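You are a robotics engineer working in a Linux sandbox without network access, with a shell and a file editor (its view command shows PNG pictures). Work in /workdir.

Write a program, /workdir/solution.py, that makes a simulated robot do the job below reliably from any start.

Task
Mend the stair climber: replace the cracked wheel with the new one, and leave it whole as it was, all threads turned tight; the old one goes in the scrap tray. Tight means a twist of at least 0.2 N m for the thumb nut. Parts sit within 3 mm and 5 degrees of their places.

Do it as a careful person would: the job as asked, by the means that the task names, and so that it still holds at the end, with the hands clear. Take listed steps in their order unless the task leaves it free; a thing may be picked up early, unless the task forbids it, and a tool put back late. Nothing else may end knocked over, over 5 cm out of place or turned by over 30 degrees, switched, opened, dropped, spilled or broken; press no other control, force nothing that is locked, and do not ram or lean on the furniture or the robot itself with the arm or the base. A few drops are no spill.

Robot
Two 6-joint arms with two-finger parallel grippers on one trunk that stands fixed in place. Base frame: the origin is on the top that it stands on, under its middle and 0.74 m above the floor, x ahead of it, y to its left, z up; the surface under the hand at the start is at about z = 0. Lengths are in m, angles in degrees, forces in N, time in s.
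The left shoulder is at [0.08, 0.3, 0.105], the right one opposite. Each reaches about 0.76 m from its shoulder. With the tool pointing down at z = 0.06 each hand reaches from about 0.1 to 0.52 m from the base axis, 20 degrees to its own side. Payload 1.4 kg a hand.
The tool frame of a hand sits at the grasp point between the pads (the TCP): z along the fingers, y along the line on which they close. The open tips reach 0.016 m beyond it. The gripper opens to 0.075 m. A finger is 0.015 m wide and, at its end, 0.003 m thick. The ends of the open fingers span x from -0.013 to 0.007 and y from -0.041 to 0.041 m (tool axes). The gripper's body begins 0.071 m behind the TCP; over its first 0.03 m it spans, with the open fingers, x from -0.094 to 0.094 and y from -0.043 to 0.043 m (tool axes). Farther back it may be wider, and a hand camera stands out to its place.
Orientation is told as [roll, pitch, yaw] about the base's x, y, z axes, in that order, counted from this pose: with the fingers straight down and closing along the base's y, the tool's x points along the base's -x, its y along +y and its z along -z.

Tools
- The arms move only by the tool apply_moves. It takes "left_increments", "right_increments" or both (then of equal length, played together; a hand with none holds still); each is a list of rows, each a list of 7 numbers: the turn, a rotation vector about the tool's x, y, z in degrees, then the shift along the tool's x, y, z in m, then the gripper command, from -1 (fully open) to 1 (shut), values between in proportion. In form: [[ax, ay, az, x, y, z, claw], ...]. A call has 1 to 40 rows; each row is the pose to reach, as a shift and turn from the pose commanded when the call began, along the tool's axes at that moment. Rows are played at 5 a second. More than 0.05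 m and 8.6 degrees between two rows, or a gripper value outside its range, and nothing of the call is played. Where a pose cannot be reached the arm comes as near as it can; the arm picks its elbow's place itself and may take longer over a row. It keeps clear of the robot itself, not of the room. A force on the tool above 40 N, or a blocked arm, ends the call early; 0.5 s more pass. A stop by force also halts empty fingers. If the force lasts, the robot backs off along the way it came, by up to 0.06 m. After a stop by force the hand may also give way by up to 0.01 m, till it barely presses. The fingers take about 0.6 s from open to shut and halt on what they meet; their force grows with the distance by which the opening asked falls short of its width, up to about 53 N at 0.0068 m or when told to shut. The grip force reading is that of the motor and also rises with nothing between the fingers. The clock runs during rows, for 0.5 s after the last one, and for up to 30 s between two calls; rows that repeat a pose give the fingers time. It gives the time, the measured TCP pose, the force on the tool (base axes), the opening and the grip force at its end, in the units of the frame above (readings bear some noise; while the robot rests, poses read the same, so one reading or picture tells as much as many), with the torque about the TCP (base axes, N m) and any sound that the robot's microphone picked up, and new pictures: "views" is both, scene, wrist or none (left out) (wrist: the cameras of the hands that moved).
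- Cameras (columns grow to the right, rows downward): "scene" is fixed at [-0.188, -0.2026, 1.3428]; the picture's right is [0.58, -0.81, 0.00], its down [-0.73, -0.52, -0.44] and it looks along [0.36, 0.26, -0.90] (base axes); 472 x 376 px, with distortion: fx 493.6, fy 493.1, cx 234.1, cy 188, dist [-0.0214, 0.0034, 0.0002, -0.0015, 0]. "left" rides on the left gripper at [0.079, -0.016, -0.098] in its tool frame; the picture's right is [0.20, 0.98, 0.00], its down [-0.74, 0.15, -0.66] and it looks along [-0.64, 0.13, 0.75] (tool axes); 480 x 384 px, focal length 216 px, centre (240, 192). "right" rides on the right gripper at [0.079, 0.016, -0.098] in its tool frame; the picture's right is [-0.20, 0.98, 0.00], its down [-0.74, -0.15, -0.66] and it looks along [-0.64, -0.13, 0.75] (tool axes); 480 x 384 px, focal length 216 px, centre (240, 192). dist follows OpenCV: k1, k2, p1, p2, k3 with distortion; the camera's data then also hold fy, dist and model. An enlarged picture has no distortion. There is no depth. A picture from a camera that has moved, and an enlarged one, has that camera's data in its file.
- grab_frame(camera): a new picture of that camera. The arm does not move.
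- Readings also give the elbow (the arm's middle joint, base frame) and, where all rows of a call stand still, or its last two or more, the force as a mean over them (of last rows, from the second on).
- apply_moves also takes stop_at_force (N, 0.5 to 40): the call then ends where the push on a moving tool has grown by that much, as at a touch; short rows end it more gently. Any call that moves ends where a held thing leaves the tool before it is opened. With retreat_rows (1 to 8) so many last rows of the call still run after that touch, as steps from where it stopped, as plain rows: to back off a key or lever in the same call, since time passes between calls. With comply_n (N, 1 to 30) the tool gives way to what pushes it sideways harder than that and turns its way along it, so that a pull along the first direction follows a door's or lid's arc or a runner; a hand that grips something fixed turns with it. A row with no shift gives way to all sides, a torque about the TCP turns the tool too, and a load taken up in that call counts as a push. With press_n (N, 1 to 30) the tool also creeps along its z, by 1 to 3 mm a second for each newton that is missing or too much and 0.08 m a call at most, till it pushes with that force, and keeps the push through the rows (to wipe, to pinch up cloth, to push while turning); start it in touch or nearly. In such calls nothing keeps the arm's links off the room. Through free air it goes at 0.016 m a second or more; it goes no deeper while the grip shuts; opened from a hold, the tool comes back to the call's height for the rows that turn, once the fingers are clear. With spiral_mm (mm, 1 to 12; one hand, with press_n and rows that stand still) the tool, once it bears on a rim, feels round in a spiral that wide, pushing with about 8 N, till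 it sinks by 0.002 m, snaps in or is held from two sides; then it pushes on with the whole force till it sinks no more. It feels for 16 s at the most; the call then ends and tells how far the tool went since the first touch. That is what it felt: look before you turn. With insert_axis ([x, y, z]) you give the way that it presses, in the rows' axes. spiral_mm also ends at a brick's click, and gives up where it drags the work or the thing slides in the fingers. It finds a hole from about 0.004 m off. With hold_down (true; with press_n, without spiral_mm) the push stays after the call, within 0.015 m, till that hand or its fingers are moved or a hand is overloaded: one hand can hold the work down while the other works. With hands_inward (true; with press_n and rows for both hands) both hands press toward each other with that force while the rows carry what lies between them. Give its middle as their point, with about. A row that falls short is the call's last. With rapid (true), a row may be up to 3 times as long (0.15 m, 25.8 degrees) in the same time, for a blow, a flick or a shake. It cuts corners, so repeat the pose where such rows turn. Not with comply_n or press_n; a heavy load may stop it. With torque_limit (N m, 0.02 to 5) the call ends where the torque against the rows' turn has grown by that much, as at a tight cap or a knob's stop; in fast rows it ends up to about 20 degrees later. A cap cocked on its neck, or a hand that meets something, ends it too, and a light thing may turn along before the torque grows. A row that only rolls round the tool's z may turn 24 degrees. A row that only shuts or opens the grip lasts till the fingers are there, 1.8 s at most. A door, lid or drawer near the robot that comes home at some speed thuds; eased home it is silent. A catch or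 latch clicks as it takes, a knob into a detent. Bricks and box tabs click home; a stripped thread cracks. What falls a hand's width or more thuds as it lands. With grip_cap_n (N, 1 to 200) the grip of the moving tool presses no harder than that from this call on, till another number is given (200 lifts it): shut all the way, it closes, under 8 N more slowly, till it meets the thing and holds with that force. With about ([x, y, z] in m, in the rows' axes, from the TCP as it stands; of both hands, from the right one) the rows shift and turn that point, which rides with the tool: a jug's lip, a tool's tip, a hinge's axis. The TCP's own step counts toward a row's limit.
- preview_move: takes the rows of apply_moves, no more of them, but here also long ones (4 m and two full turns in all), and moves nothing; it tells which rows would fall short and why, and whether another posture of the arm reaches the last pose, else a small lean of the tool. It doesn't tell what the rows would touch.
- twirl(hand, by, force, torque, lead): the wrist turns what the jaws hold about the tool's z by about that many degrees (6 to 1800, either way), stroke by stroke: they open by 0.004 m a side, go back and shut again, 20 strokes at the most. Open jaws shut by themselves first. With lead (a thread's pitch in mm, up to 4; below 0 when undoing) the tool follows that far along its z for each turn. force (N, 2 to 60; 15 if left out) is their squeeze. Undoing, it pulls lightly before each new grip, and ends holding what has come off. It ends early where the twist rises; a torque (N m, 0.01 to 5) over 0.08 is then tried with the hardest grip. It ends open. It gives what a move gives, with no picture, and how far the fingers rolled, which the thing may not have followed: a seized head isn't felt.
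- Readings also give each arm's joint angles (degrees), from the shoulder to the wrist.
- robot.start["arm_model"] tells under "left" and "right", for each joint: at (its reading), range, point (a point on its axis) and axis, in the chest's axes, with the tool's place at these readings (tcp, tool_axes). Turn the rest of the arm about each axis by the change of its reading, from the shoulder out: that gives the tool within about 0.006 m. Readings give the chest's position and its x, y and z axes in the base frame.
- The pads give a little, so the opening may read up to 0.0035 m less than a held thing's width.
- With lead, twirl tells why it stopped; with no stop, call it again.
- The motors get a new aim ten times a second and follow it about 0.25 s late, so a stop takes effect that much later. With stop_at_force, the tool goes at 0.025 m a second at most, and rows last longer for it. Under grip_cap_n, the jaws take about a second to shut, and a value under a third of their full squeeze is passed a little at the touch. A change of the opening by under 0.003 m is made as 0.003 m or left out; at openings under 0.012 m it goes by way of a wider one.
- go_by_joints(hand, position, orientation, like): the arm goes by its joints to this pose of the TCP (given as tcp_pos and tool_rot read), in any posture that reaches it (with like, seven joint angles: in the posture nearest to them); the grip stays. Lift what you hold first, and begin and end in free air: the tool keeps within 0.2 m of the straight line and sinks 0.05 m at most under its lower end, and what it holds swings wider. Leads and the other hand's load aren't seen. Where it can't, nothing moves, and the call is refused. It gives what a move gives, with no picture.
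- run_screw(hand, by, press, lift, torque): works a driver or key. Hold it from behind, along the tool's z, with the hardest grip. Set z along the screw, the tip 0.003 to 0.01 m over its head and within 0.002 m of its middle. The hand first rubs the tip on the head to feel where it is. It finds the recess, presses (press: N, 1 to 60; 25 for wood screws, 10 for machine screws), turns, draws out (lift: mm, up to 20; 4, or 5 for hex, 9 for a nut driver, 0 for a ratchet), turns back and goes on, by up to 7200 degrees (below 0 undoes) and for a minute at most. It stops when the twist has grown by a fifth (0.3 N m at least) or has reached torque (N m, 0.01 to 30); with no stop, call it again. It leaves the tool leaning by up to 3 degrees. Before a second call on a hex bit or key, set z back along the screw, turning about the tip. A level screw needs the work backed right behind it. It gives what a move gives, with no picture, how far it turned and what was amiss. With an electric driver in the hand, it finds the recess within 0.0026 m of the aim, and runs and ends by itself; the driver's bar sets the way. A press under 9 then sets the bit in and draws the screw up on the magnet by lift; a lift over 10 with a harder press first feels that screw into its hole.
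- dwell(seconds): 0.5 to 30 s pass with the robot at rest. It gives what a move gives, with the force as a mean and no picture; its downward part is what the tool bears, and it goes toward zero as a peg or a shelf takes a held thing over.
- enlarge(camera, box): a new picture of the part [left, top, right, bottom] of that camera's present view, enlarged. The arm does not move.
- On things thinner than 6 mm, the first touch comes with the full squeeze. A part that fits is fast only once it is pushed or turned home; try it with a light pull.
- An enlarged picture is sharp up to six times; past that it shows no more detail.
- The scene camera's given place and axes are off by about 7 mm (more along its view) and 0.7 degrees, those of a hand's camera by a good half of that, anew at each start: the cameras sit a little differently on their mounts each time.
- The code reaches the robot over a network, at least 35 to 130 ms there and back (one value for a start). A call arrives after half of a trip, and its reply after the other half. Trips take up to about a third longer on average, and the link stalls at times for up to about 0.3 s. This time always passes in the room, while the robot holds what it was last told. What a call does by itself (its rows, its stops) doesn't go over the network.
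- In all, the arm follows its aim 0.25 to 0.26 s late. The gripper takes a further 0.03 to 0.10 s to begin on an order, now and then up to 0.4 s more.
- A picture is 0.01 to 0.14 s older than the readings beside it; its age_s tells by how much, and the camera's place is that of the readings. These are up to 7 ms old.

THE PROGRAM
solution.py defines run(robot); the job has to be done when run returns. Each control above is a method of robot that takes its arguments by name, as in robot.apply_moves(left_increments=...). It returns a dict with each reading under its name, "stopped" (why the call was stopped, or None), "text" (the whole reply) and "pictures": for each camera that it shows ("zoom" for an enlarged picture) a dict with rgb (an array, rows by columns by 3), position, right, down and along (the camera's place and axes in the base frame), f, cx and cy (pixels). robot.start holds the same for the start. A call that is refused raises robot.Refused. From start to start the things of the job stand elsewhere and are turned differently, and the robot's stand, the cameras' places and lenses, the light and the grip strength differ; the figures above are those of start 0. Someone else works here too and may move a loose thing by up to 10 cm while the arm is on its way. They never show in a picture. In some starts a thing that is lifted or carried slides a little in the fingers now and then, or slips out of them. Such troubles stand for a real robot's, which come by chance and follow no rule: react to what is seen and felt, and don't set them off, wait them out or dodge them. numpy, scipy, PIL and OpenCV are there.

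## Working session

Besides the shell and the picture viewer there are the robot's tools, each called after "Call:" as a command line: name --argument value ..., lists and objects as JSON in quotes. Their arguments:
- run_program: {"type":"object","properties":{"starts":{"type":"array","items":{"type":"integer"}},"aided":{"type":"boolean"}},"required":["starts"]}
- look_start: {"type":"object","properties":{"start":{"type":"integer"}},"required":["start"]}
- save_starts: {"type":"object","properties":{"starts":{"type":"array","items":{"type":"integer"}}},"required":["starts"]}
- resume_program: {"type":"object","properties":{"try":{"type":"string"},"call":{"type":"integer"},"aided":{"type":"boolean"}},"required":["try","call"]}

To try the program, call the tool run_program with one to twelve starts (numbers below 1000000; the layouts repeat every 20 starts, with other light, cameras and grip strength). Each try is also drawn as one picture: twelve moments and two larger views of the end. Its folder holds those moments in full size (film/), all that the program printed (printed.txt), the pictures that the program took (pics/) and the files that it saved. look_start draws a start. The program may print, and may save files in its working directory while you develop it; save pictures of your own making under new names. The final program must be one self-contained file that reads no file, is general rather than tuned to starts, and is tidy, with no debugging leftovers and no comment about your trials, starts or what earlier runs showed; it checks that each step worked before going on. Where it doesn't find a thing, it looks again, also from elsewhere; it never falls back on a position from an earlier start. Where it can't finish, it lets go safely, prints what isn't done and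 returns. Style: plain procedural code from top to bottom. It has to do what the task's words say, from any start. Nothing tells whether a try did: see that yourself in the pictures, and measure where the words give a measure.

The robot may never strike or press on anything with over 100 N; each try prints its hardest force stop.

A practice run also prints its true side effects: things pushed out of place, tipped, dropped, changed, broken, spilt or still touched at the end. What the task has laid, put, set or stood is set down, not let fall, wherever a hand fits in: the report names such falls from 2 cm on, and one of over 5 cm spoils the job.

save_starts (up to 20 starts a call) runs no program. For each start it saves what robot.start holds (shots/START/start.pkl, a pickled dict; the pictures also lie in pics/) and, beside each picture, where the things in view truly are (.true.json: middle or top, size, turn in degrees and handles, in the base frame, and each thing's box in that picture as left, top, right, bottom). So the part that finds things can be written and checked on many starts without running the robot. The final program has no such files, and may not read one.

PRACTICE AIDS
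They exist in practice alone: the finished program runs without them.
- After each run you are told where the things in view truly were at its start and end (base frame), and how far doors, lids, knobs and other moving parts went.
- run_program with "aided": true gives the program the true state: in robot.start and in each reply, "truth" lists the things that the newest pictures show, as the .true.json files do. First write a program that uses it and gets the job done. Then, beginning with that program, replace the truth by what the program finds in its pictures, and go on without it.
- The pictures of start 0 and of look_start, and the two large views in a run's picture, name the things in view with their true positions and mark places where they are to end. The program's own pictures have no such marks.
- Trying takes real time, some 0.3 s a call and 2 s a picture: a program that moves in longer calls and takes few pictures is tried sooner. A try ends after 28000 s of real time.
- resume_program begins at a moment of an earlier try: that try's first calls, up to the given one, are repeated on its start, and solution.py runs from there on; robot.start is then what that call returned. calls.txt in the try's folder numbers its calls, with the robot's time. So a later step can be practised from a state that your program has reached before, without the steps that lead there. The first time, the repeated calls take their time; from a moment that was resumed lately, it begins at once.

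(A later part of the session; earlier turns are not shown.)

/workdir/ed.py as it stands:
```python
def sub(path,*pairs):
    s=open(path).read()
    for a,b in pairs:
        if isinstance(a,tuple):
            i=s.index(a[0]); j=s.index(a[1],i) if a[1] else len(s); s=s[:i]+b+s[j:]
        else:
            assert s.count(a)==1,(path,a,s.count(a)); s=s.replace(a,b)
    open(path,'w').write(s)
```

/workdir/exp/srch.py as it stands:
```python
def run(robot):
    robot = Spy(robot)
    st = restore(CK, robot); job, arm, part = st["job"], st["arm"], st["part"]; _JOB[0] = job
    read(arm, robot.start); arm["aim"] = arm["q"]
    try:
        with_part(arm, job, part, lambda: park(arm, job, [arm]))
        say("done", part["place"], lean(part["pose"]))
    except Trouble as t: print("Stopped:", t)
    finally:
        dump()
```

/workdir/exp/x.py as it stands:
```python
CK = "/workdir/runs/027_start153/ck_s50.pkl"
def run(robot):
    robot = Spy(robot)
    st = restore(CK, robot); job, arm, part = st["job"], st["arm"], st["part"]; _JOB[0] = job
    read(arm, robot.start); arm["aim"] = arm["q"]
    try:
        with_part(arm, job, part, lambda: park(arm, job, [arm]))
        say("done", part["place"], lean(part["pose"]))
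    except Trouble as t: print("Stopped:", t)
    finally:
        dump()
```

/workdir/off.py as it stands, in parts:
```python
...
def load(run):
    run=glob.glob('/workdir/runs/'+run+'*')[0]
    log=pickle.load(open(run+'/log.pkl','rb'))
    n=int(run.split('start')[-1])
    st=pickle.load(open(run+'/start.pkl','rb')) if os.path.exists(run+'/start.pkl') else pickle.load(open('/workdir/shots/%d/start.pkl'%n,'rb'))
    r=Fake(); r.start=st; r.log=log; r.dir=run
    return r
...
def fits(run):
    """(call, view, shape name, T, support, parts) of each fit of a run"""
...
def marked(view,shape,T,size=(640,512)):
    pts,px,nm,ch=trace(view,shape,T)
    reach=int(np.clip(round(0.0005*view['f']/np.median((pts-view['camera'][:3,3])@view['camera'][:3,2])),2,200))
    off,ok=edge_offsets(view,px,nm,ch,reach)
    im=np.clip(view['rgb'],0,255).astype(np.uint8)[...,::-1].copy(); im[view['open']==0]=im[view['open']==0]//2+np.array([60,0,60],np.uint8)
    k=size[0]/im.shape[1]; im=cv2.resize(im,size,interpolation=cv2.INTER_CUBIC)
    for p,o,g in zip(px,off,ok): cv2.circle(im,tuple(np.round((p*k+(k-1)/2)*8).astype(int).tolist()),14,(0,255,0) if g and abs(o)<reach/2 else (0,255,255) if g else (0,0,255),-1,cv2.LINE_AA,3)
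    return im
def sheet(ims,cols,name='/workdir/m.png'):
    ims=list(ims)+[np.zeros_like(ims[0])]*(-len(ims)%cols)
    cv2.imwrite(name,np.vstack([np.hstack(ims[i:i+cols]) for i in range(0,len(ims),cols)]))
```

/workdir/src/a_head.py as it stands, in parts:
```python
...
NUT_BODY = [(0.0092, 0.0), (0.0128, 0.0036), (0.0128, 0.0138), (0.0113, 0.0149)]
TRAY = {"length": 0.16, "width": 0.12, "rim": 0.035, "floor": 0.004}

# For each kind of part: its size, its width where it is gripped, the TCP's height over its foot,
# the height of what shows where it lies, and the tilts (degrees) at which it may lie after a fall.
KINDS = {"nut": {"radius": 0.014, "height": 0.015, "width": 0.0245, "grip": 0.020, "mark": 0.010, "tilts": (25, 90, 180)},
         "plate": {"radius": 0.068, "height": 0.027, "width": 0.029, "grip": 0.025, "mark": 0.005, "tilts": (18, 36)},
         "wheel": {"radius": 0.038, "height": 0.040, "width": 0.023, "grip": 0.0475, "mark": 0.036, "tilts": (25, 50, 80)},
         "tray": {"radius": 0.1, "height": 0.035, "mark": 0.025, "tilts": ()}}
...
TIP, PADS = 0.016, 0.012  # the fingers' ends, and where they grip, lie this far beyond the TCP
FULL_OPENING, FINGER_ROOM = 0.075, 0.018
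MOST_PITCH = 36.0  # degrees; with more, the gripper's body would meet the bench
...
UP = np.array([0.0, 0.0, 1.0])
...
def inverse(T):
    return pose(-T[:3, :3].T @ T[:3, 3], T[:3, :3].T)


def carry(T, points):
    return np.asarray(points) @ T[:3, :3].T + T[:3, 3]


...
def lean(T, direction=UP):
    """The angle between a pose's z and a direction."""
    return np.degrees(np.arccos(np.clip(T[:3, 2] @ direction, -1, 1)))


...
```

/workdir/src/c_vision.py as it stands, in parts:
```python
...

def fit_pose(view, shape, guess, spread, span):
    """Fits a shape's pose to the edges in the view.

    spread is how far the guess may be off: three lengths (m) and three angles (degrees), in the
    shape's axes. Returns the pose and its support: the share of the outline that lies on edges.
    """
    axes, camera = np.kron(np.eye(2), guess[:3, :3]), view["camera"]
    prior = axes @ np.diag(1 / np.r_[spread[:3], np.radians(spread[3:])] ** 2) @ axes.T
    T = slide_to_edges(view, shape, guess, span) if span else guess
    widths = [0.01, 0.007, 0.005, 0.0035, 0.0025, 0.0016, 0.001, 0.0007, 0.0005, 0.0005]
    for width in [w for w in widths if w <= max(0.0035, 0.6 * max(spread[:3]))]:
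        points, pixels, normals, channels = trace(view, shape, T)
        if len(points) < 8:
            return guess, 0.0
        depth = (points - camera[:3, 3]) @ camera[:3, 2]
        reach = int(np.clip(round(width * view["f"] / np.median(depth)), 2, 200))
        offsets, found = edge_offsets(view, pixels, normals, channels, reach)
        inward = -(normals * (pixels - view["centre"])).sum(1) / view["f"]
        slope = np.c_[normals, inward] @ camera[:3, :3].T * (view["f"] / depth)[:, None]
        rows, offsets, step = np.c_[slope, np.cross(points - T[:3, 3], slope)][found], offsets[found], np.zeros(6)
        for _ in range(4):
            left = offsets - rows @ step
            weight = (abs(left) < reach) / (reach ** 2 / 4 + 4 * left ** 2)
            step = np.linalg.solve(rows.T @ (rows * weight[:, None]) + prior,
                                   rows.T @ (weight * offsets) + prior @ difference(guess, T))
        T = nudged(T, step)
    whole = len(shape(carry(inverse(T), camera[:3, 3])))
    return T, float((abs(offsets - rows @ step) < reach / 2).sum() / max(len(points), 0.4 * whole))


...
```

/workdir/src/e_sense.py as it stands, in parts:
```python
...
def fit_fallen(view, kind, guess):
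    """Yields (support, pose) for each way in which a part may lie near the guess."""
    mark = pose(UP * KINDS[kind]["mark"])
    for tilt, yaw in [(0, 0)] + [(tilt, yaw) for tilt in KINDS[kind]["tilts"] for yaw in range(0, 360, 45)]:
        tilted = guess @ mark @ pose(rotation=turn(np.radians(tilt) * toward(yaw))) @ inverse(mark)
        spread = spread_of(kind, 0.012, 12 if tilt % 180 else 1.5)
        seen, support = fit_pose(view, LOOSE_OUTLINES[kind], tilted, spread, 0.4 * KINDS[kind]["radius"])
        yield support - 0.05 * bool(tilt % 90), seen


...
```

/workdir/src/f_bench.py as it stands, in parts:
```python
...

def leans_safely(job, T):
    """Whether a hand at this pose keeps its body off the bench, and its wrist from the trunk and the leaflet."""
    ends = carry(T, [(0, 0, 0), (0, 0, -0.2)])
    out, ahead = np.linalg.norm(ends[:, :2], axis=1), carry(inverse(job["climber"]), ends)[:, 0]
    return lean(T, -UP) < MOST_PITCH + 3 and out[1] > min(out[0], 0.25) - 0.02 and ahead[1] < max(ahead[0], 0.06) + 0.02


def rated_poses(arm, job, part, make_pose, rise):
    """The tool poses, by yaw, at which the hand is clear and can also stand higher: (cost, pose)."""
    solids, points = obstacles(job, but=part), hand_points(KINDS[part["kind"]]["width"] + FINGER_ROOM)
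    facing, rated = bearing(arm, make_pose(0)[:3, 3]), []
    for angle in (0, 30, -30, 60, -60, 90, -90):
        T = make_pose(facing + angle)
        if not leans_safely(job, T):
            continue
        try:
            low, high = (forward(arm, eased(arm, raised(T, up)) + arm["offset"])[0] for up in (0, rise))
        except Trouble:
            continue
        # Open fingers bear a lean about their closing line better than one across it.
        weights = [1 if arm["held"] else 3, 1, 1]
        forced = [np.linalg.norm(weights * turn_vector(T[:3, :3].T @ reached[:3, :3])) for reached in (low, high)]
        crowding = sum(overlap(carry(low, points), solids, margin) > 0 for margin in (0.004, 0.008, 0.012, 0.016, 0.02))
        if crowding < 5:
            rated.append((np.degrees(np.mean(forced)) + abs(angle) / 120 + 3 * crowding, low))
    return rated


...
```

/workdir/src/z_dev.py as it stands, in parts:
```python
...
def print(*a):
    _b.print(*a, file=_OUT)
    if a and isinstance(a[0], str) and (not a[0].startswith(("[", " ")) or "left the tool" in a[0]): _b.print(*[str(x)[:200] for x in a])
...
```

```bash
cd /workdir; python3 - <<'E'
import pickle
L=pickle.load(open('runs/029_start153/log.pkl','rb'))
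prev=None
for n,(name,k,r) in enumerate(L,51):
    for t in r.get('truth') or []:
        if t['name']=='leaflet' and 'centre' in t:
            c=(tuple(t['centre']),t['yaw'],t['tilt'])
            if c!=prev: print(n,name,c,r.get('left_tcp_pos')); prev=c
E
grep -E "travel|make_out|>>|done|close_on" runs/029_start153/log.txt | cut -c1-150 | sed -n '14,70p'
```

```text
51 apply_moves ((0.481, 0.177, 0.133), -50.0, 0) [0.1259, 0.1291, 0.1421]
320 apply_moves ((0.507, 0.194, 0.133), -54.0, 0) [0.2861, 0.2667, 0.0574]
[136 t232]   make_out nut None 
[138 t236]   travel   | tcp [183.66 147.31 150.41] yaw -50.8 lean 0.5 w 24.6 F [0.9, -2.5, 1.4] Mz -0.01 TRUE [('thumb nut', (0.17, 0.145, 0.137), -27
[144 t251]   make_out nut None 
[146 t257]   travel   | tcp [276.18  80.68 149.72] yaw -44.9 lean 0.6 w 24.6 F [-3.3, 1.7, -2.4] Mz -0.03 TRUE [('thumb nut', (0.262, 0.077, 0.137), -
[159 t294]   make_out nut None TRUE [('thumb nut', (0.263, 0.077, 0.138), -21.0, 1)]
[161 t301]   travel   | tcp [187.81  81.2  147.19] yaw -59.6 lean 0.4 w 24.6 F [1.9, -3.6, 1.1] Mz -0.04 TRUE [('thumb nut', (0.175, 0.082, 0.134), -3
[176 t338]   make_out nut None TRUE [('thumb nut', (0.174, 0.082, 0.133), -36.0, 0)]
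[178 t348]   travel   | tcp [345.65  -5.91 154.04] yaw -46.7 lean 11.0 w 24.6 F [-3.5, 3.7, -2.6] Mz -0.04 TRUE [('thumb nut', (0.332, -0.011, 0.142),
[187 t369]   make_out nut None TRUE [('thumb nut', (0.333, -0.011, 0.142), -23.0, 11)]
[189 t376]   travel   | tcp [286.44  48.71 144.75] yaw -48.2 lean 1.9 w 24.6 F [3.0, -0.2, 1.4] Mz -0.05 TRUE [('thumb nut', (0.274, 0.046, 0.132), -2
[204 t407]   make_out nut None TRUE [('thumb nut', (0.273, 0.046, 0.132), -25.0, 2)]
[206 t412]   travel   | tcp [231.54  21.39 147.5 ] yaw -58.3 lean 1.3 w 24.6 F [3.3, -3.5, 2.2] Mz -0.01 TRUE [('thumb nut', (0.218, 0.02, 0.134), -35
[220 t439]   make_out nut None 
[222 t445]   travel   | tcp [171.38  39.67 150.83] yaw -66.9 lean 0.3 w 24.6 F [2.3, -2.4, 1.4] Mz -0.06 TRUE [('thumb nut', (0.158, 0.039, 0.137), -4
[237 t474]   make_out nut None TRUE [('thumb nut', (0.157, 0.04, 0.137), -44.0, 0)]
[239 t478]   travel   | tcp [225.59 123.37 152.72] yaw -47.0 lean 0.5 w 24.6 F [1.8, -2.1, 1.4] Mz 0.04 TRUE [('thumb nut', (0.212, 0.121, 0.14), -24.
[252 t505]   make_out nut None 
[254 t511]   travel   | tcp [186.91 152.37 151.98] yaw -49.3 lean 0.2 w 24.6 F [2.2, -0.2, 1.2] Mz -0.07 TRUE [('thumb nut', (0.175, 0.152, 0.139), -2
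[260 t523]   make_out nut None TRUE [('thumb nut', (0.174, 0.152, 0.139), -26.0, 1)]
[262 t529]   travel   | tcp [132.35 115.33 151.01] yaw -68.6 lean 0.6 w 24.6 F [-0.1, 2.8, -2.1] Mz -0.03 TRUE [('thumb nut', (0.12, 0.116, 0.137), -4
[268 t541]   make_out nut None 
[270 t545]   travel   | tcp [154.15  48.22 152.07] yaw -69.5 lean 0.7 w 24.6 F [-0.6, 3.6, -1.6] Mz 0.02 TRUE [('thumb nut', (0.141, 0.048, 0.138), -4
[283 t573]   make_out nut None TRUE [('thumb nut', (0.141, 0.047, 0.139), -46.0, 0)]
[285 t578]   travel   | tcp [160.46  30.24 151.66] yaw -69.2 lean 0.5 w 24.6 F [-0.7, 3.7, -2.1] Mz 0.02 TRUE [('thumb nut', (0.147, 0.029, 0.138), -4
[300 t609]   make_out nut None TRUE [('thumb nut', (0.147, 0.028, 0.139), -46.0, 0)]
[302 t615]   travel   | tcp [285.84  69.1  152.96] yaw -45.4 lean 1.9 w 24.6 F [-3.9, 3.1, -3.0] Mz -0.02 TRUE [('thumb nut', (0.271, 0.066, 0.141), -
[314 t649]   make_out nut None TRUE [('thumb nut', (0.272, 0.066, 0.142), -23.0, 2)]
[316 t656]   travel   | tcp [253.67  94.59 149.03] yaw -46.8 lean 0.5 w 24.6 F [2.5, -1.9, 1.9] Mz 0.0 TRUE [('thumb nut', (0.242, 0.094, 0.136), -23.
[319 t660]   make_out nut [280.58 280.58   9.77] lean 95 
[320 t670]   travel   | tcp [297.68 266.18  51.77] yaw -41.9 lean 33.1 w 42.3 F [-4.7, 1.2, 2.2] Mz -0.08 TRUE [('thumb nut', (0.267, 0.268, 0.013), -
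[323 t681]   travel   | tcp [196.95 157.63 150.35] yaw -46.6 lean 0.3 w 42.6 F [2.5, -0.1, 1.6] Mz -0.05 
[325 t684]   make_out nut [279.34 267.4   14.82] lean 90 
[326 t691]   travel   | tcp [275.06 272.48  58.07] yaw -62.7 lean 5.5 w 42.6 F [0.0, -0.4, 1.2] Mz 0.03 
[333 t705]   close_on nut True | tcp [281.29 270.95  24.64] yaw -63.3 lean 5.9 w 24.4 F [1.0, 0.7, 1.7] Mz -0.03 
[335 t710] >> park 
[336 t730]   travel   | tcp [357.07 -71.32  71.02] yaw -139.3 lean 36.0 w 24.4 F [-2.1, 4.8, -1.2] Mz 0.02 TRUE [('thumb nut', (0.347, -0.069, 0.06), 
[337 t731] >> set_down 
[339 t737]   travel   | tcp [357.71 -74.55  34.44] yaw -140.0 lean 36.4 w 24.4 F [-3.0, 6.2, 0.3] Mz 0.02 TRUE [('thumb nut', (0.348, -0.072, 0.023), 
[343 t748] >> take nut
[343 t748] >> search nut
[344 t758]   travel   | tcp [312.7  -32.74 151.29] yaw -53.1 lean 10.1 w 42.3 F [3.8, -4.3, 2.7] Mz -0.04 
[347 t762]   make_out nut [353.94 -83.1    7.94] lean 1 
[350 t774]   travel   | tcp [353.09 -79.97  56.08] yaw 37.4 lean 1.6 w 42.3 F [2.9, -2.8, 2.3] Mz 0.01 
[357 t787]   close_on nut True | tcp [349.79 -86.5   20.78] yaw 38.0 lean 0.5 w 24.5 F [1.2, -1.1, 0.7] Mz -0.01 
[359 t793] >> park 
[360 t810]   travel   | tcp [360.72 -64.27  66.98] yaw -109.8 lean 4.3 w 24.5 F [-0.4, 0.9, 0.3] Mz 0.04 TRUE [('thumb nut', (0.35, -0.064, 0.054), -8
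[361 t811] >> set_down 
[363 t816]   travel   | tcp [363.19 -65.2   31.86] yaw -110.5 lean 1.3 w 24.5 F [-1.8, 1.9, -0.7] Mz 0.05 TRUE [('thumb nut', (0.35, -0.065, 0.019), -
[368 t829] done bench 0.4382622338996265
```

```bash
cd /workdir; cat > t.py <<'E'
from ed import sub
sub('src/f_bench.py',(('def leans_safely(','def rated_poses('),'''def leans_safely(T):
    """Whether a hand at this pose keeps its body off the bench and its wrist from the trunk."""
    tcp, wrist = np.linalg.norm(carry(T, [(0, 0, 0), WRIST])[:, :2], axis=1)
    return lean(T, -UP) < MOST_PITCH + 3 and wrist > min(tcp, 0.25) - 0.02


def into_leaflet(job, T, points):
    """How far a hand at this pose may reach into the leaflet, which leans back beyond the climber's front."""
    local = inverse(job["climber"]) @ T
    x, _, z = carry(local, np.vstack([points, WRIST])).T
    return max(0.0, (x - LEAFLET["slope"] * z).max() - max(LEAFLET["nearest"], local[0, 3] + 0.02))


'''),('if not leans_safely(job, T):','if not leans_safely(T):'),
('''            rated.append((np.degrees(np.mean(forced)) + abs(angle) / 120 + 3 * crowding, low))''',
'''            rated.append((np.degrees(np.mean(forced)) + abs(angle) / 120 + 3 * crowding + 500 * into_leaflet(job, low, points), low))'''))
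sub('src/a_head.py',('''"floor": 0.004}
''','''"floor": 0.004}
LEAFLET = {"nearest": 0.125, "slope": 0.6}
'''),('FULL_OPENING, FINGER','WRIST = np.array([0.0, 0.0, -0.2])\nFULL_OPENING, FINGER'))
E
python3 t.py; ./build.sh exp/x.py
```

```text
(no output)
```

Call:
resume_program --try "027_start153" --call 51 --aided true

```text
start 153: the program ran to its end; ended at 360 s after 310 calls; force stops 0; side effects: none; picture: runs/030_start153/film.png
truly, at the start (base frame, m): wheel middle [0.396, -0.007, 0.02], turned -1.0 degrees; wheel middle [0.268, 0.07, 0.045], turned -45.0 degrees; wheel middle [0.178, 0.046, 0.045], turned -45.0 degrees; star plate middle [0.239, 0.041, 0.08], turned -45.0 degrees; thumb nut middle [0.268, 0.07, 0.078], turned -45.0 degrees; thumb nut middle [0.178, 0.046, 0.078], turned -45.0 degrees; thumb nut middle [0.244, -0.02, 0.078], turned -45.0 degrees; cracked wheel middle [0.244, -0.02, 0.045], turned -45.0 degrees; scrap tray top [0.463, -0.209, 0.004], turned -45.0 degrees; scrap tray middle [0.463, -0.209, 0.018], turned -45.0 degrees; stock carton middle [0.594, -0.403, 0.025], turned -46.0 degrees; stock carton middle [0.064, 0.665, 0.025], turned -44.0 degrees; stock carton middle [0.728, -0.269, 0.025], turned -44.0 degrees; stock carton middle [-0.071, 0.53, 0.025], turned -46.0 degrees; leaflet middle [0.481, 0.177, 0.133], turned -50.0 degrees
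truly, at the end (base frame, m): wheel middle [0.396, -0.007, 0.02], turned -1.0 degrees; wheel middle [0.268, 0.07, 0.045], turned -45.0 degrees; wheel middle [0.178, 0.046, 0.045], turned -45.0 degrees; star plate middle [0.239, 0.041, 0.08], turned -45.0 degrees; thumb nut middle [0.104, 0.206, 0.013], turned 84.0 degrees; thumb nut middle [0.178, 0.046, 0.078], turned -45.0 degrees; thumb nut middle [0.244, -0.02, 0.078], turned -45.0 degrees; cracked wheel middle [0.244, -0.02, 0.045], turned -45.0 degrees; scrap tray top [0.463, -0.209, 0.004], turned -45.0 degrees; scrap tray middle [0.463, -0.209, 0.018], turned -45.0 degrees; stock carton middle [0.594, -0.403, 0.025], turned -46.0 degrees; leaflet middle [0.487, 0.182, 0.133], turned -51.0 degrees; stock carton middle [0.728, -0.269, 0.025], turned -44.0 degrees
Stopped: the nut can't be found within reach
```

```bash
cd /workdir; grep -v -E "  fit|fallen|settle" runs/030_start153/log.txt | cut -c1-230 | head -70
```

```text
[50 t19] >> take nut
[50 t19] >> search nut
[51 t21]   travel   | tcp [134.75 112.17 149.42] yaw -67.2 lean 0.9 w 24.6 F [1.6, -0.8, 0.7] Mz -0.04 
[61 t48]   make_out nut None 
[63 t56]   travel   | tcp [259.76  85.06 154.62] yaw -46.4 lean 0.6 w 24.6 F [-3.0, 2.3, -2.4] Mz 0.01 TRUE [('thumb nut', (0.247, 0.082, 0.142), -23.0, 1)]
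[64 t57]   align  True off [ 0.29  0.02 -0.6  -2.52  1.34 -0.05] | tcp [259.53  83.46 154.96] yaw -46.5 lean 1.0 w 24.6 F [-3.0, 2.3, -2.4] Mz 0.01 
[78 t94]   make_out nut None TRUE [('thumb nut', (0.247, 0.082, 0.142), -22.0, 1)]
[80 t99]   travel   | tcp [266.57  84.84 153.47] yaw -45.4 lean 1.0 w 24.6 F [-0.5, 0.0, 0.6] Mz 0.01 TRUE [('thumb nut', (0.253, 0.084, 0.141), -21.0, 1)]
[81 t100]   align  True off [ 0.32  0.04 -0.68 -2.35  1.18  0.07] | tcp [265.78  84.64 153.79] yaw -45.3 lean 0.9 w 24.6 F [-0.5, 0.0, 0.6] Mz 0.01 
[93 t130]   make_out nut None TRUE [('thumb nut', (0.253, 0.084, 0.14), -21.0, 1)]
[95 t135]   travel   | tcp [269.17  85.94 150.08] yaw -44.8 lean 0.5 w 24.6 F [-0.3, -0.1, -0.1] Mz 0.01 TRUE [('thumb nut', (0.256, 0.085, 0.137), -21.0, 1)]
[96 t136]   align  True off [ 0.22 -0.03 -0.58 -2.41  1.13 -0.09] | tcp [269.4   86.39 149.99] yaw -44.8 lean 0.4 w 24.6 F [-0.3, -0.1, -0.1] Mz 0.01 
[110 t171]   make_out nut None 
[112 t178]   travel   | tcp [191.23  79.84 151.54] yaw -59.0 lean 0.6 w 24.6 F [2.1, -1.8, 1.1] Mz -0.02 TRUE [('thumb nut', (0.179, 0.08, 0.137), -35.0, 1)]
[113 t179]   align  True off [ 0.    0.22 -0.57 -2.31  1.44 -0.05] | tcp [192.69  80.99 150.56] yaw -58.7 lean 0.4 w 24.6 F [2.1, -1.8, 1.1] Mz -0.02 
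[127 t212]   make_out nut None 
[129 t217]   travel   | tcp [199.43 159.75 149.63] yaw -45.0 lean 0.1 w 24.6 F [1.1, -2.4, 0.9] Mz 0.03 TRUE [('thumb nut', (0.186, 0.157, 0.137), -21.0, 1)]
[139 t238]   make_out nut None 
[141 t242]   travel   | tcp [236.6  118.85 148.73] yaw -45.6 lean 0.2 w 24.6 F [-2.3, 2.3, -2.2] Mz 0.0 TRUE [('thumb nut', (0.224, 0.116, 0.136), -22.0, 1)]
[142 t244]   align  True off [ 0.16  0.   -0.54 -2.57  1.37  0.01] | tcp [236.46 117.6  149.3 ] yaw -45.8 lean 0.6 w 24.6 F [-2.3, 2.3, -2.2] Mz 0.0 
[144 t246]   make_out nut None 
[146 t248]   travel   | tcp [254.98 100.3  149.43] yaw -45.4 lean 0.3 w 24.6 F [-3.3, 1.5, -2.3] Mz 0.0 TRUE [('thumb nut', (0.241, 0.098, 0.136), -22.0, 0)]
[147 t249]   align  True off [ 0.33  0.03 -0.58 -2.52  1.17 -0.05] | tcp [254.02  99.38 149.51] yaw -45.7 lean 0.2 w 24.6 F [-3.3, 1.5, -2.3] Mz 0.0 
[158 t275]   make_out nut None TRUE [('thumb nut', (0.242, 0.099, 0.137), -22.0, 0)]
[160 t281]   travel   | tcp [214.13  32.8  150.93] yaw -59.6 lean 0.8 w 24.6 F [-2.0, 2.5, -2.8] Mz 0.0 TRUE [('thumb nut', (0.202, 0.033, 0.137), -35.0, 1)]
[161 t282]   align  True off [-0.02  0.05 -0.38 -2.55  1.26  0.  ] | tcp [215.62  34.35 150.03] yaw -59.2 lean 0.6 w 24.6 F [-2.0, 2.5, -2.8] Mz 0.0 
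[174 t313]   make_out nut None TRUE [('thumb nut', (0.202, 0.032, 0.137), -36.0, 1)]
[176 t320]   travel   | tcp [348.24  -2.11 152.83] yaw -46.0 lean 11.1 w 24.6 F [-3.7, 4.0, -2.9] Mz -0.03 TRUE [('thumb nut', (0.335, -0.007, 0.141), -22.0, 11)]
[183 t338]   make_out nut None 
[185 t345]   travel   | tcp [285.97  50.34 146.44] yaw -47.7 lean 1.7 w 24.6 F [1.8, 1.1, 0.6] Mz -0.05 TRUE [('thumb nut', (0.274, 0.048, 0.134), -24.0, 2)]
[186 t346]   align  True off [-0.05  0.17 -0.76 -2.42  1.13 -0.12] | tcp [286.51  49.65 147.28] yaw -47.8 lean 1.8 w 24.6 F [1.8, 1.1, 0.6] Mz -0.05 
[200 t381]   make_out nut None TRUE [('thumb nut', (0.273, 0.048, 0.134), -24.0, 2)]
[202 t388]   travel   | tcp [232.52  19.39 147.13] yaw -58.3 lean 1.1 w 24.6 F [2.4, -3.2, 0.5] Mz 0.0 TRUE [('thumb nut', (0.219, 0.018, 0.133), -35.0, 1)]
[203 t389]   align  True off [ 0.06  0.19 -0.52 -2.5   1.45  0.04] | tcp [232.43  19.88 146.09] yaw -58.2 lean 1.0 w 24.6 F [2.4, -3.2, 0.5] Mz 0.0 
[216 t418]   make_out nut None TRUE [('thumb nut', (0.219, 0.019, 0.133), -35.0, 1)]
[218 t425]   travel   | tcp [167.97  43.03 149.94] yaw -66.7 lean 0.2 w 24.6 F [2.0, -2.6, 1.7] Mz -0.05 TRUE [('thumb nut', (0.155, 0.043, 0.137), -43.0, 0)]
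[219 t426]   align  True off [-0.07  0.21 -0.47 -2.39  1.43 -0.12] | tcp [168.36  43.9  149.77] yaw -66.8 lean 0.3 w 24.6 F [2.0, -2.6, 1.7] Mz -0.05 
[233 t462]   make_out nut None TRUE [('thumb nut', (0.154, 0.043, 0.136), -43.0, 0)]
[235 t469]   travel   | tcp [225.09 123.03 151.77] yaw -46.7 lean 0.6 w 24.6 F [0.4, -2.0, 2.1] Mz 0.04 TRUE [('thumb nut', (0.211, 0.12, 0.14), -23.0, 1)]
[236 t470]   align  True off [ 0.2   0.16 -0.75 -2.27  1.28 -0.07] | tcp [224.2  121.56 153.06] yaw -46.9 lean 0.8 w 24.6 F [0.4, -2.0, 2.1] Mz 0.04 
[248 t502]   make_out nut None TRUE [('thumb nut', (0.211, 0.121, 0.14), -23.0, 1)]
[250 t508]   travel   | tcp [186.57 153.86 152.35] yaw -49.0 lean 0.2 w 24.6 F [2.7, -1.5, 1.5] Mz -0.05 TRUE [('thumb nut', (0.174, 0.153, 0.139), -25.0, 0)]
[257 t525]   make_out nut None TRUE [('thumb nut', (0.174, 0.154, 0.139), -25.0, 0)]
[259 t531]   travel   | tcp [135.25 115.46 150.51] yaw -68.0 lean 0.1 w 24.6 F [2.1, -2.0, 1.0] Mz -0.02 TRUE [('thumb nut', (0.122, 0.116, 0.136), -44.0, 0)]
[265 t545]   make_out nut None 
[267 t549]   travel   | tcp [153.82  49.81 149.25] yaw -69.5 lean 0.8 w 24.6 F [-1.0, 3.5, -2.3] Mz 0.07 TRUE [('thumb nut', (0.141, 0.049, 0.135), -46.0, 1)]
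[268 t550]   align  True off [-0.04  0.09 -0.33 -2.58  1.36  0.09] | tcp [154.86  50.57 147.81] yaw -69.1 lean 0.9 w 24.6 F [-1.0, 3.5, -2.3] Mz 0.07 
[280 t583]   make_out nut None 
[282 t590]   travel   | tcp [159.27  30.21 148.43] yaw -69.8 lean 0.6 w 24.6 F [-0.9, 3.5, -2.2] Mz 0.04 TRUE [('thumb nut', (0.146, 0.029, 0.135), -46.0, 0)]
[283 t591]   align  True off [-0.05  0.14 -0.41 -2.52  1.45  0.14] | tcp [159.54  30.2  148.57] yaw -69.7 lean 0.6 w 24.6 F [-0.9, 3.5, -2.2] Mz 0.04 
[297 t632]   make_out nut None TRUE [('thumb nut', (0.145, 0.028, 0.136), -47.0, 0)]
[299 t638]   travel   | tcp [286.69  66.43 150.38] yaw -45.6 lean 1.9 w 24.6 F [-3.3, 2.7, -2.6] Mz -0.02 TRUE [('thumb nut', (0.272, 0.064, 0.139), -23.0, 2)]
[300 t639]   align  True off [ 0.23  0.07 -0.66 -2.33  1.27 -0.17] | tcp [285.36  65.12 151.77] yaw -46.2 lean 2.0 w 24.6 F [-3.3, 2.7, -2.6] Mz -0.02 
[311 t669]   make_out nut None TRUE [('thumb nut', (0.273, 0.063, 0.139), -23.0, 2)]
[313 t673]   travel   | tcp [254.04  93.76 151.43] yaw -47.1 lean 0.0 w 24.6 F [2.6, -1.9, 1.9] Mz -0.02 TRUE [('thumb nut', (0.242, 0.093, 0.138), -24.0, 0)]
[314 t675]   align  True off [ 0.01  0.19 -0.72 -2.37  1.17 -0.06] | tcp [254.9   93.9  151.05] yaw -46.8 lean 0.1 w 24.6 F [2.6, -1.9, 1.9] Mz -0.02 
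[316 t677]   make_out nut [284.7  284.55  14.32] lean 95 
[317 t684]   travel   | tcp [290.69 270.72  62.08] yaw -43.2 lean 22.4 w 42.3 F [-1.1, -0.8, 4.6] Mz -0.15 TRUE [('thumb nut', (0.104, 0.206, 0.013), 84.0, 90)]
[318 t685]   see nut False | tcp [290.69 270.72  62.08] yaw -43.2 lean 22.4 w 42.3 F [-1.1, -0.8, 4.6] Mz -0.15 
[320 t690]   travel   | tcp [197.45 154.67 147.68] yaw -47.0 lean 0.6 w 42.6 F [2.7, -0.4, 1.8] Mz -0.05 
[322 t692]   make_out nut None 
[324 t694]   travel   | tcp [147.65 119.68 145.35] yaw -64.6 lean 0.9 w 42.6 F [-0.5, 3.1, -2.4] Mz 0.0 
[326 t695]   make_out nut None 
[328 t697]   travel   | tcp [159.06  55.74 144.55] yaw -67.9 lean 0.8 w 42.6 F [0.4, 3.1, -2.6] Mz 0.04 
[329 t698]   align  True off [-0.1   0.   -0.32 -2.56  1.37 -0.03] | tcp [159.67  56.98 143.75] yaw -67.7 lean 0.8 w 42.6 F [0.4, 3.1, -2.6] Mz 0.04 
[331 t700]   make_out nut None 
[333 t702]   travel   | tcp [162.69  11.24 150.87] yaw -70.4 lean 0.8 w 42.6 F [-0.2, 3.6, -2.0] Mz -0.01 
[334 t703]   align  True off [-0.02  0.09 -0.22 -2.62  1.45  0.11] | tcp [162.43  11.19 150.06] yaw -70.4 lean 0.7 w 42.6 F [-0.2, 3.6, -2.0] Mz -0.01 
[336 t705]   make_out nut None 
[338 t708]   travel   | tcp [142.81 -78.8  152.31] yaw -77.7 lean 7.8 w 42.6 F [-0.8, 4.8, -3.1] Mz 0.05 
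```

```bash
cd /workdir; grep -h "fallen" runs/029_start153/log.txt runs/030_start153/log.txt runs/027_start157/log.txt | awk '{for(i=1;i<=NF;i++) if($i=="best") print $(i+1)}' | sort -r | head -14 | tr '\n' ' '; echo; grep -h "fallen" runs/027_start1{40,42,45,47,50,51,55,56,59}/log.txt | awk '{for(i=1;i<=NF;i++) if($i=="best") print $(i+1)}' | sort -r | head -40 | tr '\n' ' '; grep -h -E "^\[31[56].*fallen" runs/030_start153/log.txt | cut -c1-200
cat > t.py <<'E'
from off import *
ims=[]
for n,get,name,T,s,parts in fits('029_start153'):
    if name.startswith('fallen') and s>0.44:
        im=marked(get(),nut_outline,T[1],(400,320)); cv2.putText(im,'%d %.2f'%(n,s),(5,20),0,0.6,(0,0,255),2); ims.append(im)
sheet(ims[:8],4)
E
python3 t.py
```

```text
0.94 0.85 0.60 0.58 0.45 0.42 0.42 0.42 0.42 0.42 0.42 0.40 0.40 0.40 
0.99 0.98 0.97 0.94 0.93 0.93 0.92 0.91 0.89 0.88 0.88 0.88 0.88 0.87 0.86 0.84 0.84 0.83 0.82 0.81 0.80 0.78 0.77 0.77 0.76 0.75 0.75 0.74 0.74 0.74 0.72 0.70 0.67 0.66 0.65 0.60 0.47 0.45 0.44 0.42 [316 t677]       fallen [281.16 278.14   0.  ] best 0.58 [279.15 289.57  14.92] lean 95 all 95:0.58 86:0.33 85:0.14 21:0.12 93:0.11 24:0.10 level 0.10
```

View /workdir/m.png

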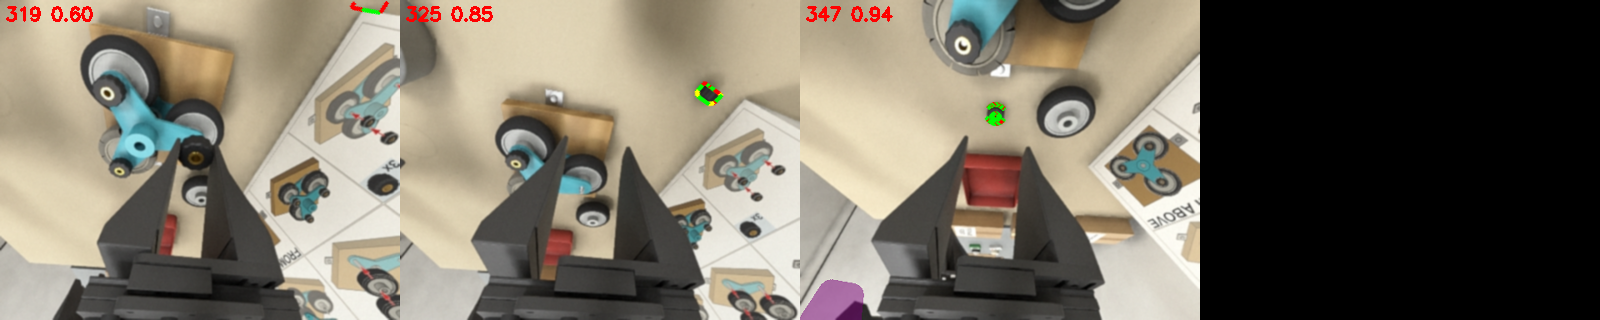

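```bash
cd /workdir; cat > t.py <<'E'
from ed import sub
sub('src/c_vision.py',('def fit_pose(view, shape, guess, spread, span):','def fit_pose(view, shape, guess, spread, span, shown=0.4):'),
('''the share of the outline that lies on edges.
''','''the share of the outline in view
    that lies on edges, counted as if at least the share given by shown were in view.
'''),('0.4 * whole','shown * whole'))
sub('src/e_sense.py',('spread, 0.4 * KINDS[kind]["radius"])','spread, 0.4 * KINDS[kind]["radius"], shown=0.75)'))
E
python3 t.py; sed -n '/^def fit_pose/,/^    axes/p' src/c_vision.py; (echo 'CK = "/workdir/runs/027_start154/ck_s93.pkl"'; cat exp/srch.py) > exp/x.py; sed -i 's/    read(arm, robot.start); arm\["aim"\] = arm\["q"\]/&; assert arm["opening"] < 0.01/' exp/x.py exp/srch.py; ./build.sh exp/x.py
```

```text
def fit_pose(view, shape, guess, spread, span, shown=0.4):
    """Fits a shape's pose to the edges in the view.

    spread is how far the guess may be off: three lengths (m) and three angles (degrees), in the
    shape's axes. Returns the pose and its support: the share of the outline in view
    that lies on edges, counted as if at least the share given by shown were in view.
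    """
    axes, camera = np.kron(np.eye(2), guess[:3, :3]), view["camera"]
```

Call:
resume_program --try "027_start154" --call 94 --aided true

```text
start 154: the program ran to its end; ended at 326 s after 73 calls; force stops 0; side effects: none; picture: runs/031_start154/film.png
truly, at the start (base frame, m): wheel middle [0.32, -0.262, 0.02], turned -116.0 degrees; wheel middle [0.389, -0.09, 0.045], turned -90.0 degrees; wheel middle [0.308, -0.043, 0.045], turned -90.0 degrees; star plate middle [0.348, -0.09, 0.08], turned -90.0 degrees; thumb nut middle [0.389, -0.09, 0.078], turned -90.0 degrees; thumb nut middle [0.308, -0.043, 0.078], turned -90.0 degrees; thumb nut middle [0.308, -0.137, 0.078], turned -90.0 degrees; cracked wheel middle [0.308, -0.137, 0.045], turned -90.0 degrees; scrap tray top [0.33, -0.425, 0.004], turned -90.0 degrees; scrap tray middle [0.33, -0.425, 0.018], turned -90.0 degrees; stock carton middle [0.475, 0.475, 0.025], turned -91.0 degrees; stock carton middle [0.285, 0.475, 0.025], turned -89.0 degrees; leaflet middle [0.561, -0.071, 0.133], turned -89.0 degrees; stock carton middle [0.665, 0.475, 0.025], turned -89.0 degrees; stock carton middle [0.475, -0.655, 0.025], turned -89.0 degrees; stock carton middle [0.285, -0.655, 0.025], turned -91.0 degrees
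truly, at the end (base frame, m): wheel middle [0.32, -0.28, 0.02], turned -113.0 degrees; wheel middle [0.389, -0.09, 0.045], turned -90.0 degrees; wheel middle [0.308, -0.043, 0.045], turned -90.0 degrees; star plate middle [0.348, -0.09, 0.08], turned -90.0 degrees; thumb nut middle [0.229, 0.022, 0.008], turned -43.0 degrees; thumb nut middle [0.371, -0.241, 0.008], turned 170.0 degrees; thumb nut middle [0.308, -0.137, 0.078], turned -90.0 degrees; cracked wheel middle [0.308, -0.137, 0.045], turned -90.0 degrees; scrap tray top [0.33, -0.425, 0.004], turned -90.0 degrees; scrap tray middle [0.33, -0.425, 0.018], turned -90.0 degrees; stock carton middle [0.475, 0.475, 0.025], turned -91.0 degrees; stock carton middle [0.285, 0.475, 0.025], turned -89.0 degrees; leaflet middle [0.561, -0.071, 0.133], turned -89.0 degrees; stock carton middle [0.665, 0.475, 0.025], turned -89.0 degrees; stock carton middle [0.285, -0.655, 0.025], turned -91.0 degrees; stock carton middle [0.475, -0.655, 0.025], turned -89.0 degrees
```

```bash
cd /workdir; grep -v -E "  fit|fallen|settle" runs/031_start154/log.txt | cut -c1-200 | head -70
```

```text
[93 t263] >> take nut
[93 t263] >> search nut
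[94 t264]   travel   | tcp [ 271.9  -247.75  152.51] yaw 14.1 lean 1.1 w 0.0 F [0.3, 2.4, 0.2] Mz -0.02 
[96 t266]   make_out nut [ 295.5  -210.35    8.46] lean 179 
[97 t271]   travel   | tcp [ 277.54 -233.13   47.08] yaw 51.4 lean 36.4 w 42.6 F [-0.5, 0.0, 1.3] Mz -0.02 
[98 t272]   see nut True | tcp [ 277.54 -233.13   47.08] yaw 51.4 lean 36.4 w 42.6 F [-0.5, 0.0, 1.3] Mz -0.02 
[101 t279]   see nut True | tcp [ 280.66 -227.53   38.79] yaw 51.8 lean 36.4 w 42.6 F [-1.5, -2.4, 3.6] Mz 0.01 TRUE [('wheel', (0.319, -0.26, 0.023), -119.0, 22)]
[103 t283]   see nut True | tcp [ 289.93 -210.3    21.49] yaw 51.9 lean 36.9 w 42.3 F [-3.6, -1.0, 7.8] Mz -0.02 TRUE [('wheel', (0.321, -0.249, 0.034), -127.0, 56)]
[107 t289]   see nut True | tcp [ 279.94 -226.08   37.57] yaw 51.4 lean 36.0 w 42.6 F [0.0, -2.0, 2.1] Mz 0.02 TRUE [('wheel', (0.335, -0.271, 0.02), -111.0, 0)]
[109 t291]   see nut True | tcp [ 286.71 -215.77   17.89] yaw 51.1 lean 35.3 w 42.6 F [-0.3, -2.0, 5.7] Mz 0.13 
[109 t291]   straddle nut True | tcp [ 286.71 -215.77   17.89] yaw 51.1 lean 35.3 w 42.6 F [-0.3, -2.0, 5.7] Mz 0.13 
[110 t293]   close_on nut True | tcp [ 286.84 -213.24   17.85] yaw 51.3 lean 35.8 w 24.2 F [-1.2, -0.9, 3.4] Mz 0.04 
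[112 t295]   see_grasp  True g [-6.71  0.35  6.97] tilt [36.27  0.15] | tcp [ 287.06 -213.69   32.67] yaw 51.2 lean 36.4 w 24.2 F [0.3, -1.4, -1.4] Mz 0.01 TRUE [('thumb nut', (0.284, -0.208, 0.022), 
[112 t295] >> park 
[113 t303]   travel   | tcp [ 389.23 -245.83   68.5 ] yaw -47.7 lean 30.6 w 24.2 F [-5.1, 0.7, -0.7] Mz 0.05 TRUE [('thumb nut', (0.376, -0.246, 0.054), -128.0, 115)]
[114 t303]   spot_is_bare  True | tcp [ 389.23 -245.83   68.5 ] yaw -47.7 lean 30.6 w 24.2 F [-5.1, 0.7, -0.7] Mz 0.05 
[114 t303] >> set_down 
[115 t304]   see_grasp  True g [-7.01  0.5   7.41] tilt [35.94 -0.24] | tcp [ 389.23 -245.83   68.5 ] yaw -47.7 lean 30.6 w 24.2 F [-5.1, 0.7, -0.7] Mz 0.05 
[116 t307]   travel   | tcp [ 394.83 -243.65   33.52] yaw -49.4 lean 34.1 w 24.2 F [-4.8, 0.7, -0.2] Mz 0.04 TRUE [('thumb nut', (0.381, -0.244, 0.019), -131.0, 111), ('wheel', (0.334, -0.271, 0.02), 
[117 t309]   lower  15.57 | tcp [ 396.42 -242.16   28.31] yaw -49.9 lean 35.3 w 24.2 F [-1.7, -0.8, 6.9] Mz -0.02 TRUE [('thumb nut', (0.383, -0.242, 0.015), -132.0, 109), ('wheel', (0.333, -0.272, 0.
[119 t312]   let_go   | tcp [ 396.79 -241.68   29.53] yaw -50.1 lean 35.6 w 42.1 F [-0.3, 0.4, -0.1] Mz -0.04 TRUE [('thumb nut', (0.39, -0.24, 0.013), -139.0, 90), ('wheel', (0.328, -0.275, 0.02), -1
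[120 t313] >> take nut
[120 t313] >> search nut
[121 t316]   travel   | tcp [ 395.52 -242.99  151.24] yaw 9.7 lean 3.3 w 42.1 F [-4.5, -1.5, -2.8] Mz -0.01 TRUE [('wheel', (0.328, -0.274, 0.02), -112.0, 0)]
[125 t320]   make_out nut [ 400.81 -235.46   14.71] lean 90 
[126 t324]   travel   | tcp [ 400.26 -231.9    62.96] yaw -50.9 lean 6.7 w 42.1 F [0.2, 0.0, 1.0] Mz 0.04 
[127 t324]   see nut True | tcp [ 400.26 -231.9    62.96] yaw -50.9 lean 6.7 w 42.1 F [0.2, 0.0, 1.0] Mz 0.04 
[130 t328]   see nut True | tcp [ 401.58 -235.04   49.28] yaw -50.8 lean 5.7 w 42.1 F [0.7, -0.1, 1.2] Mz 0.02 
[132 t331]   see nut True | tcp [ 403.27 -236.61   22.65] yaw -50.8 lean 6.3 w 42.1 F [0.0, 0.6, 0.5] Mz 0.0 
[132 t331]   straddle nut True | tcp [ 403.27 -236.61   22.65] yaw -50.8 lean 6.3 w 42.1 F [0.0, 0.6, 0.5] Mz 0.0 
[133 t331]   close_on nut True | tcp [ 403.28 -236.72   22.26] yaw -50.9 lean 6.3 w 24.6 F [1.2, 0.4, 4.1] Mz 0.05 
[135 t334]   see_grasp  True g [-6.66  0.08 11.57] tilt [82.53  0.55] | tcp [ 400.3  -236.93   32.5 ] yaw -50.9 lean 6.0 w 24.6 F [-0.7, -0.8, -2.1] Mz 0.03 TRUE [('thumb nut', (0.387, -0.241, 0.023),
[135 t334] >> park 
[136 t337]   travel   | tcp [ 391.2  -242.98   63.64] yaw -49.2 lean 31.5 w 24.6 F [-0.9, 0.1, 0.6] Mz -0.05 TRUE [('thumb nut', (0.377, -0.242, 0.055), -133.0, 54)]
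[137 t338]   spot_is_bare  True | tcp [ 391.2  -242.98   63.64] yaw -49.2 lean 31.5 w 24.6 F [-0.9, 0.1, 0.6] Mz -0.05 
[137 t338] >> set_down 
[138 t338]   see_grasp  True g [-6.66  0.1  11.58] tilt [82.54  0.41] | tcp [ 391.2  -242.98   63.64] yaw -49.2 lean 31.5 w 24.6 F [-0.9, 0.1, 0.6] Mz -0.05 TRUE [('thumb nut', (0.377, -0.241, 0.055),
[139 t341]   travel   | tcp [ 388.01 -241.25   29.36] yaw -49.4 lean 35.5 w 24.6 F [-4.4, 0.5, 0.0] Mz 0.01 TRUE [('thumb nut', (0.373, -0.241, 0.021), -133.0, 49)]
[140 t342]   lower  8.81 | tcp [ 390.9  -241.53   20.07] yaw -49.7 lean 35.7 w 24.6 F [-3.6, -0.4, 4.9] Mz 0.1 TRUE [('thumb nut', (0.376, -0.242, 0.012), -134.0, 49)]
[142 t344]   let_go   | tcp [ 391.29 -240.85   20.61] yaw -50.1 lean 35.9 w 42.6 F [-1.4, -0.1, 0.3] Mz 0.0 TRUE [('thumb nut', (0.384, -0.252, 0.008), -132.0, 0), ('wheel', (0.323, -0.277, 0.02), -11
[143 t345] >> take nut
[143 t345] >> search nut
[144 t349]   travel   | tcp [ 389.28 -239.97  148.26] yaw 10.0 lean 2.9 w 42.6 F [-4.8, -0.6, -1.9] Mz -0.01 
[146 t352]   make_out nut [ 395.42 -247.2     8.75] lean 1 
[147 t353]   see scrap tray True | tcp [ 389.28 -239.97  148.26] yaw 10.0 lean 2.9 w 42.6 F [-4.8, -0.6, -1.9] Mz -0.01 
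[148 t356]   travel   | tcp [ 400.67 -244.49   49.9 ] yaw 9.2 lean 1.5 w 42.6 F [0.4, -0.5, 1.8] Mz -0.01 
[149 t357]   see nut True | tcp [ 400.67 -244.49   49.9 ] yaw 9.2 lean 1.5 w 42.6 F [0.4, -0.5, 1.8] Mz -0.01 
[152 t363]   see nut True | tcp [ 395.9  -246.77   36.17] yaw 8.9 lean 0.8 w 42.6 F [0.6, -0.6, 1.0] Mz 0.0 
[154 t366]   see nut True | tcp [ 395.53 -247.38   19.5 ] yaw 9.0 lean 0.5 w 42.6 F [0.1, -0.7, 2.1] Mz -0.05 
[154 t366]   straddle nut True | tcp [ 395.53 -247.38   19.5 ] yaw 9.0 lean 0.5 w 42.6 F [0.1, -0.7, 2.1] Mz -0.05 
[155 t367]   close_on nut True | tcp [ 395.02 -246.95   19.07] yaw 9.1 lean 0.6 w 24.6 F [-1.0, 0.4, 3.5] Mz -0.01 
[157 t371]   see_grasp  True g [-0.55  0.24 19.62] tilt [ 0.82 -0.14] | tcp [ 392.01 -247.28   29.59] yaw 9.1 lean 1.5 w 24.6 F [-0.3, 0.8, -2.2] Mz 0.0 TRUE [('thumb nut', (0.381, -0.252, 0.017), -13
[157 t371] >> park 
[158 t378]   travel   | tcp [ 385.05 -237.09   67.35] yaw -48.9 lean 1.3 w 24.6 F [4.0, 1.3, 1.0] Mz 0.04 TRUE [('thumb nut', (0.372, -0.241, 0.055), 171.0, 1)]
[159 t379]   spot_is_bare  True | tcp [ 385.05 -237.09   67.35] yaw -48.9 lean 1.3 w 24.6 F [4.0, 1.3, 1.0] Mz 0.04 
[159 t379] >> set_down 
[160 t379]   see_grasp  True g [-0.57  0.26 19.63] tilt [ 0.86 -0.32] | tcp [ 385.05 -237.09   67.35] yaw -48.9 lean 1.3 w 24.6 F [4.0, 1.3, 1.0] Mz 0.04 
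[161 t381]   travel   | tcp [ 383.85 -235.62   36.31] yaw -48.8 lean 0.8 w 24.6 F [-0.5, -0.1, 1.2] Mz 0.02 TRUE [('thumb nut', (0.371, -0.241, 0.025), 170.0, 1)]
[162 t383]   lower  4.31 | tcp [ 384.58 -237.27   18.93] yaw -49.1 lean 0.9 w 24.6 F [0.0, 0.9, 5.7] Mz 0.02 TRUE [('thumb nut', (0.371, -0.241, 0.008), 170.0, 1)]
[164 t385]   let_go   | tcp [ 384.77 -236.04   19.28] yaw -49.1 lean 0.9 w 42.6 F [0.0, -0.2, -0.3] Mz 0.03 TRUE [('wheel', (0.32, -0.28, 0.02), -113.0, 0), ('thumb nut', (0.371, -0.241, 0.008), 170.0
[165 t386]   see nut True | tcp [ 384.77 -236.04   19.28] yaw -49.1 lean 0.9 w 42.6 F [0.0, -0.2, -0.3] Mz 0.03 
[166 t387] done bench 0.5482601997833079
```

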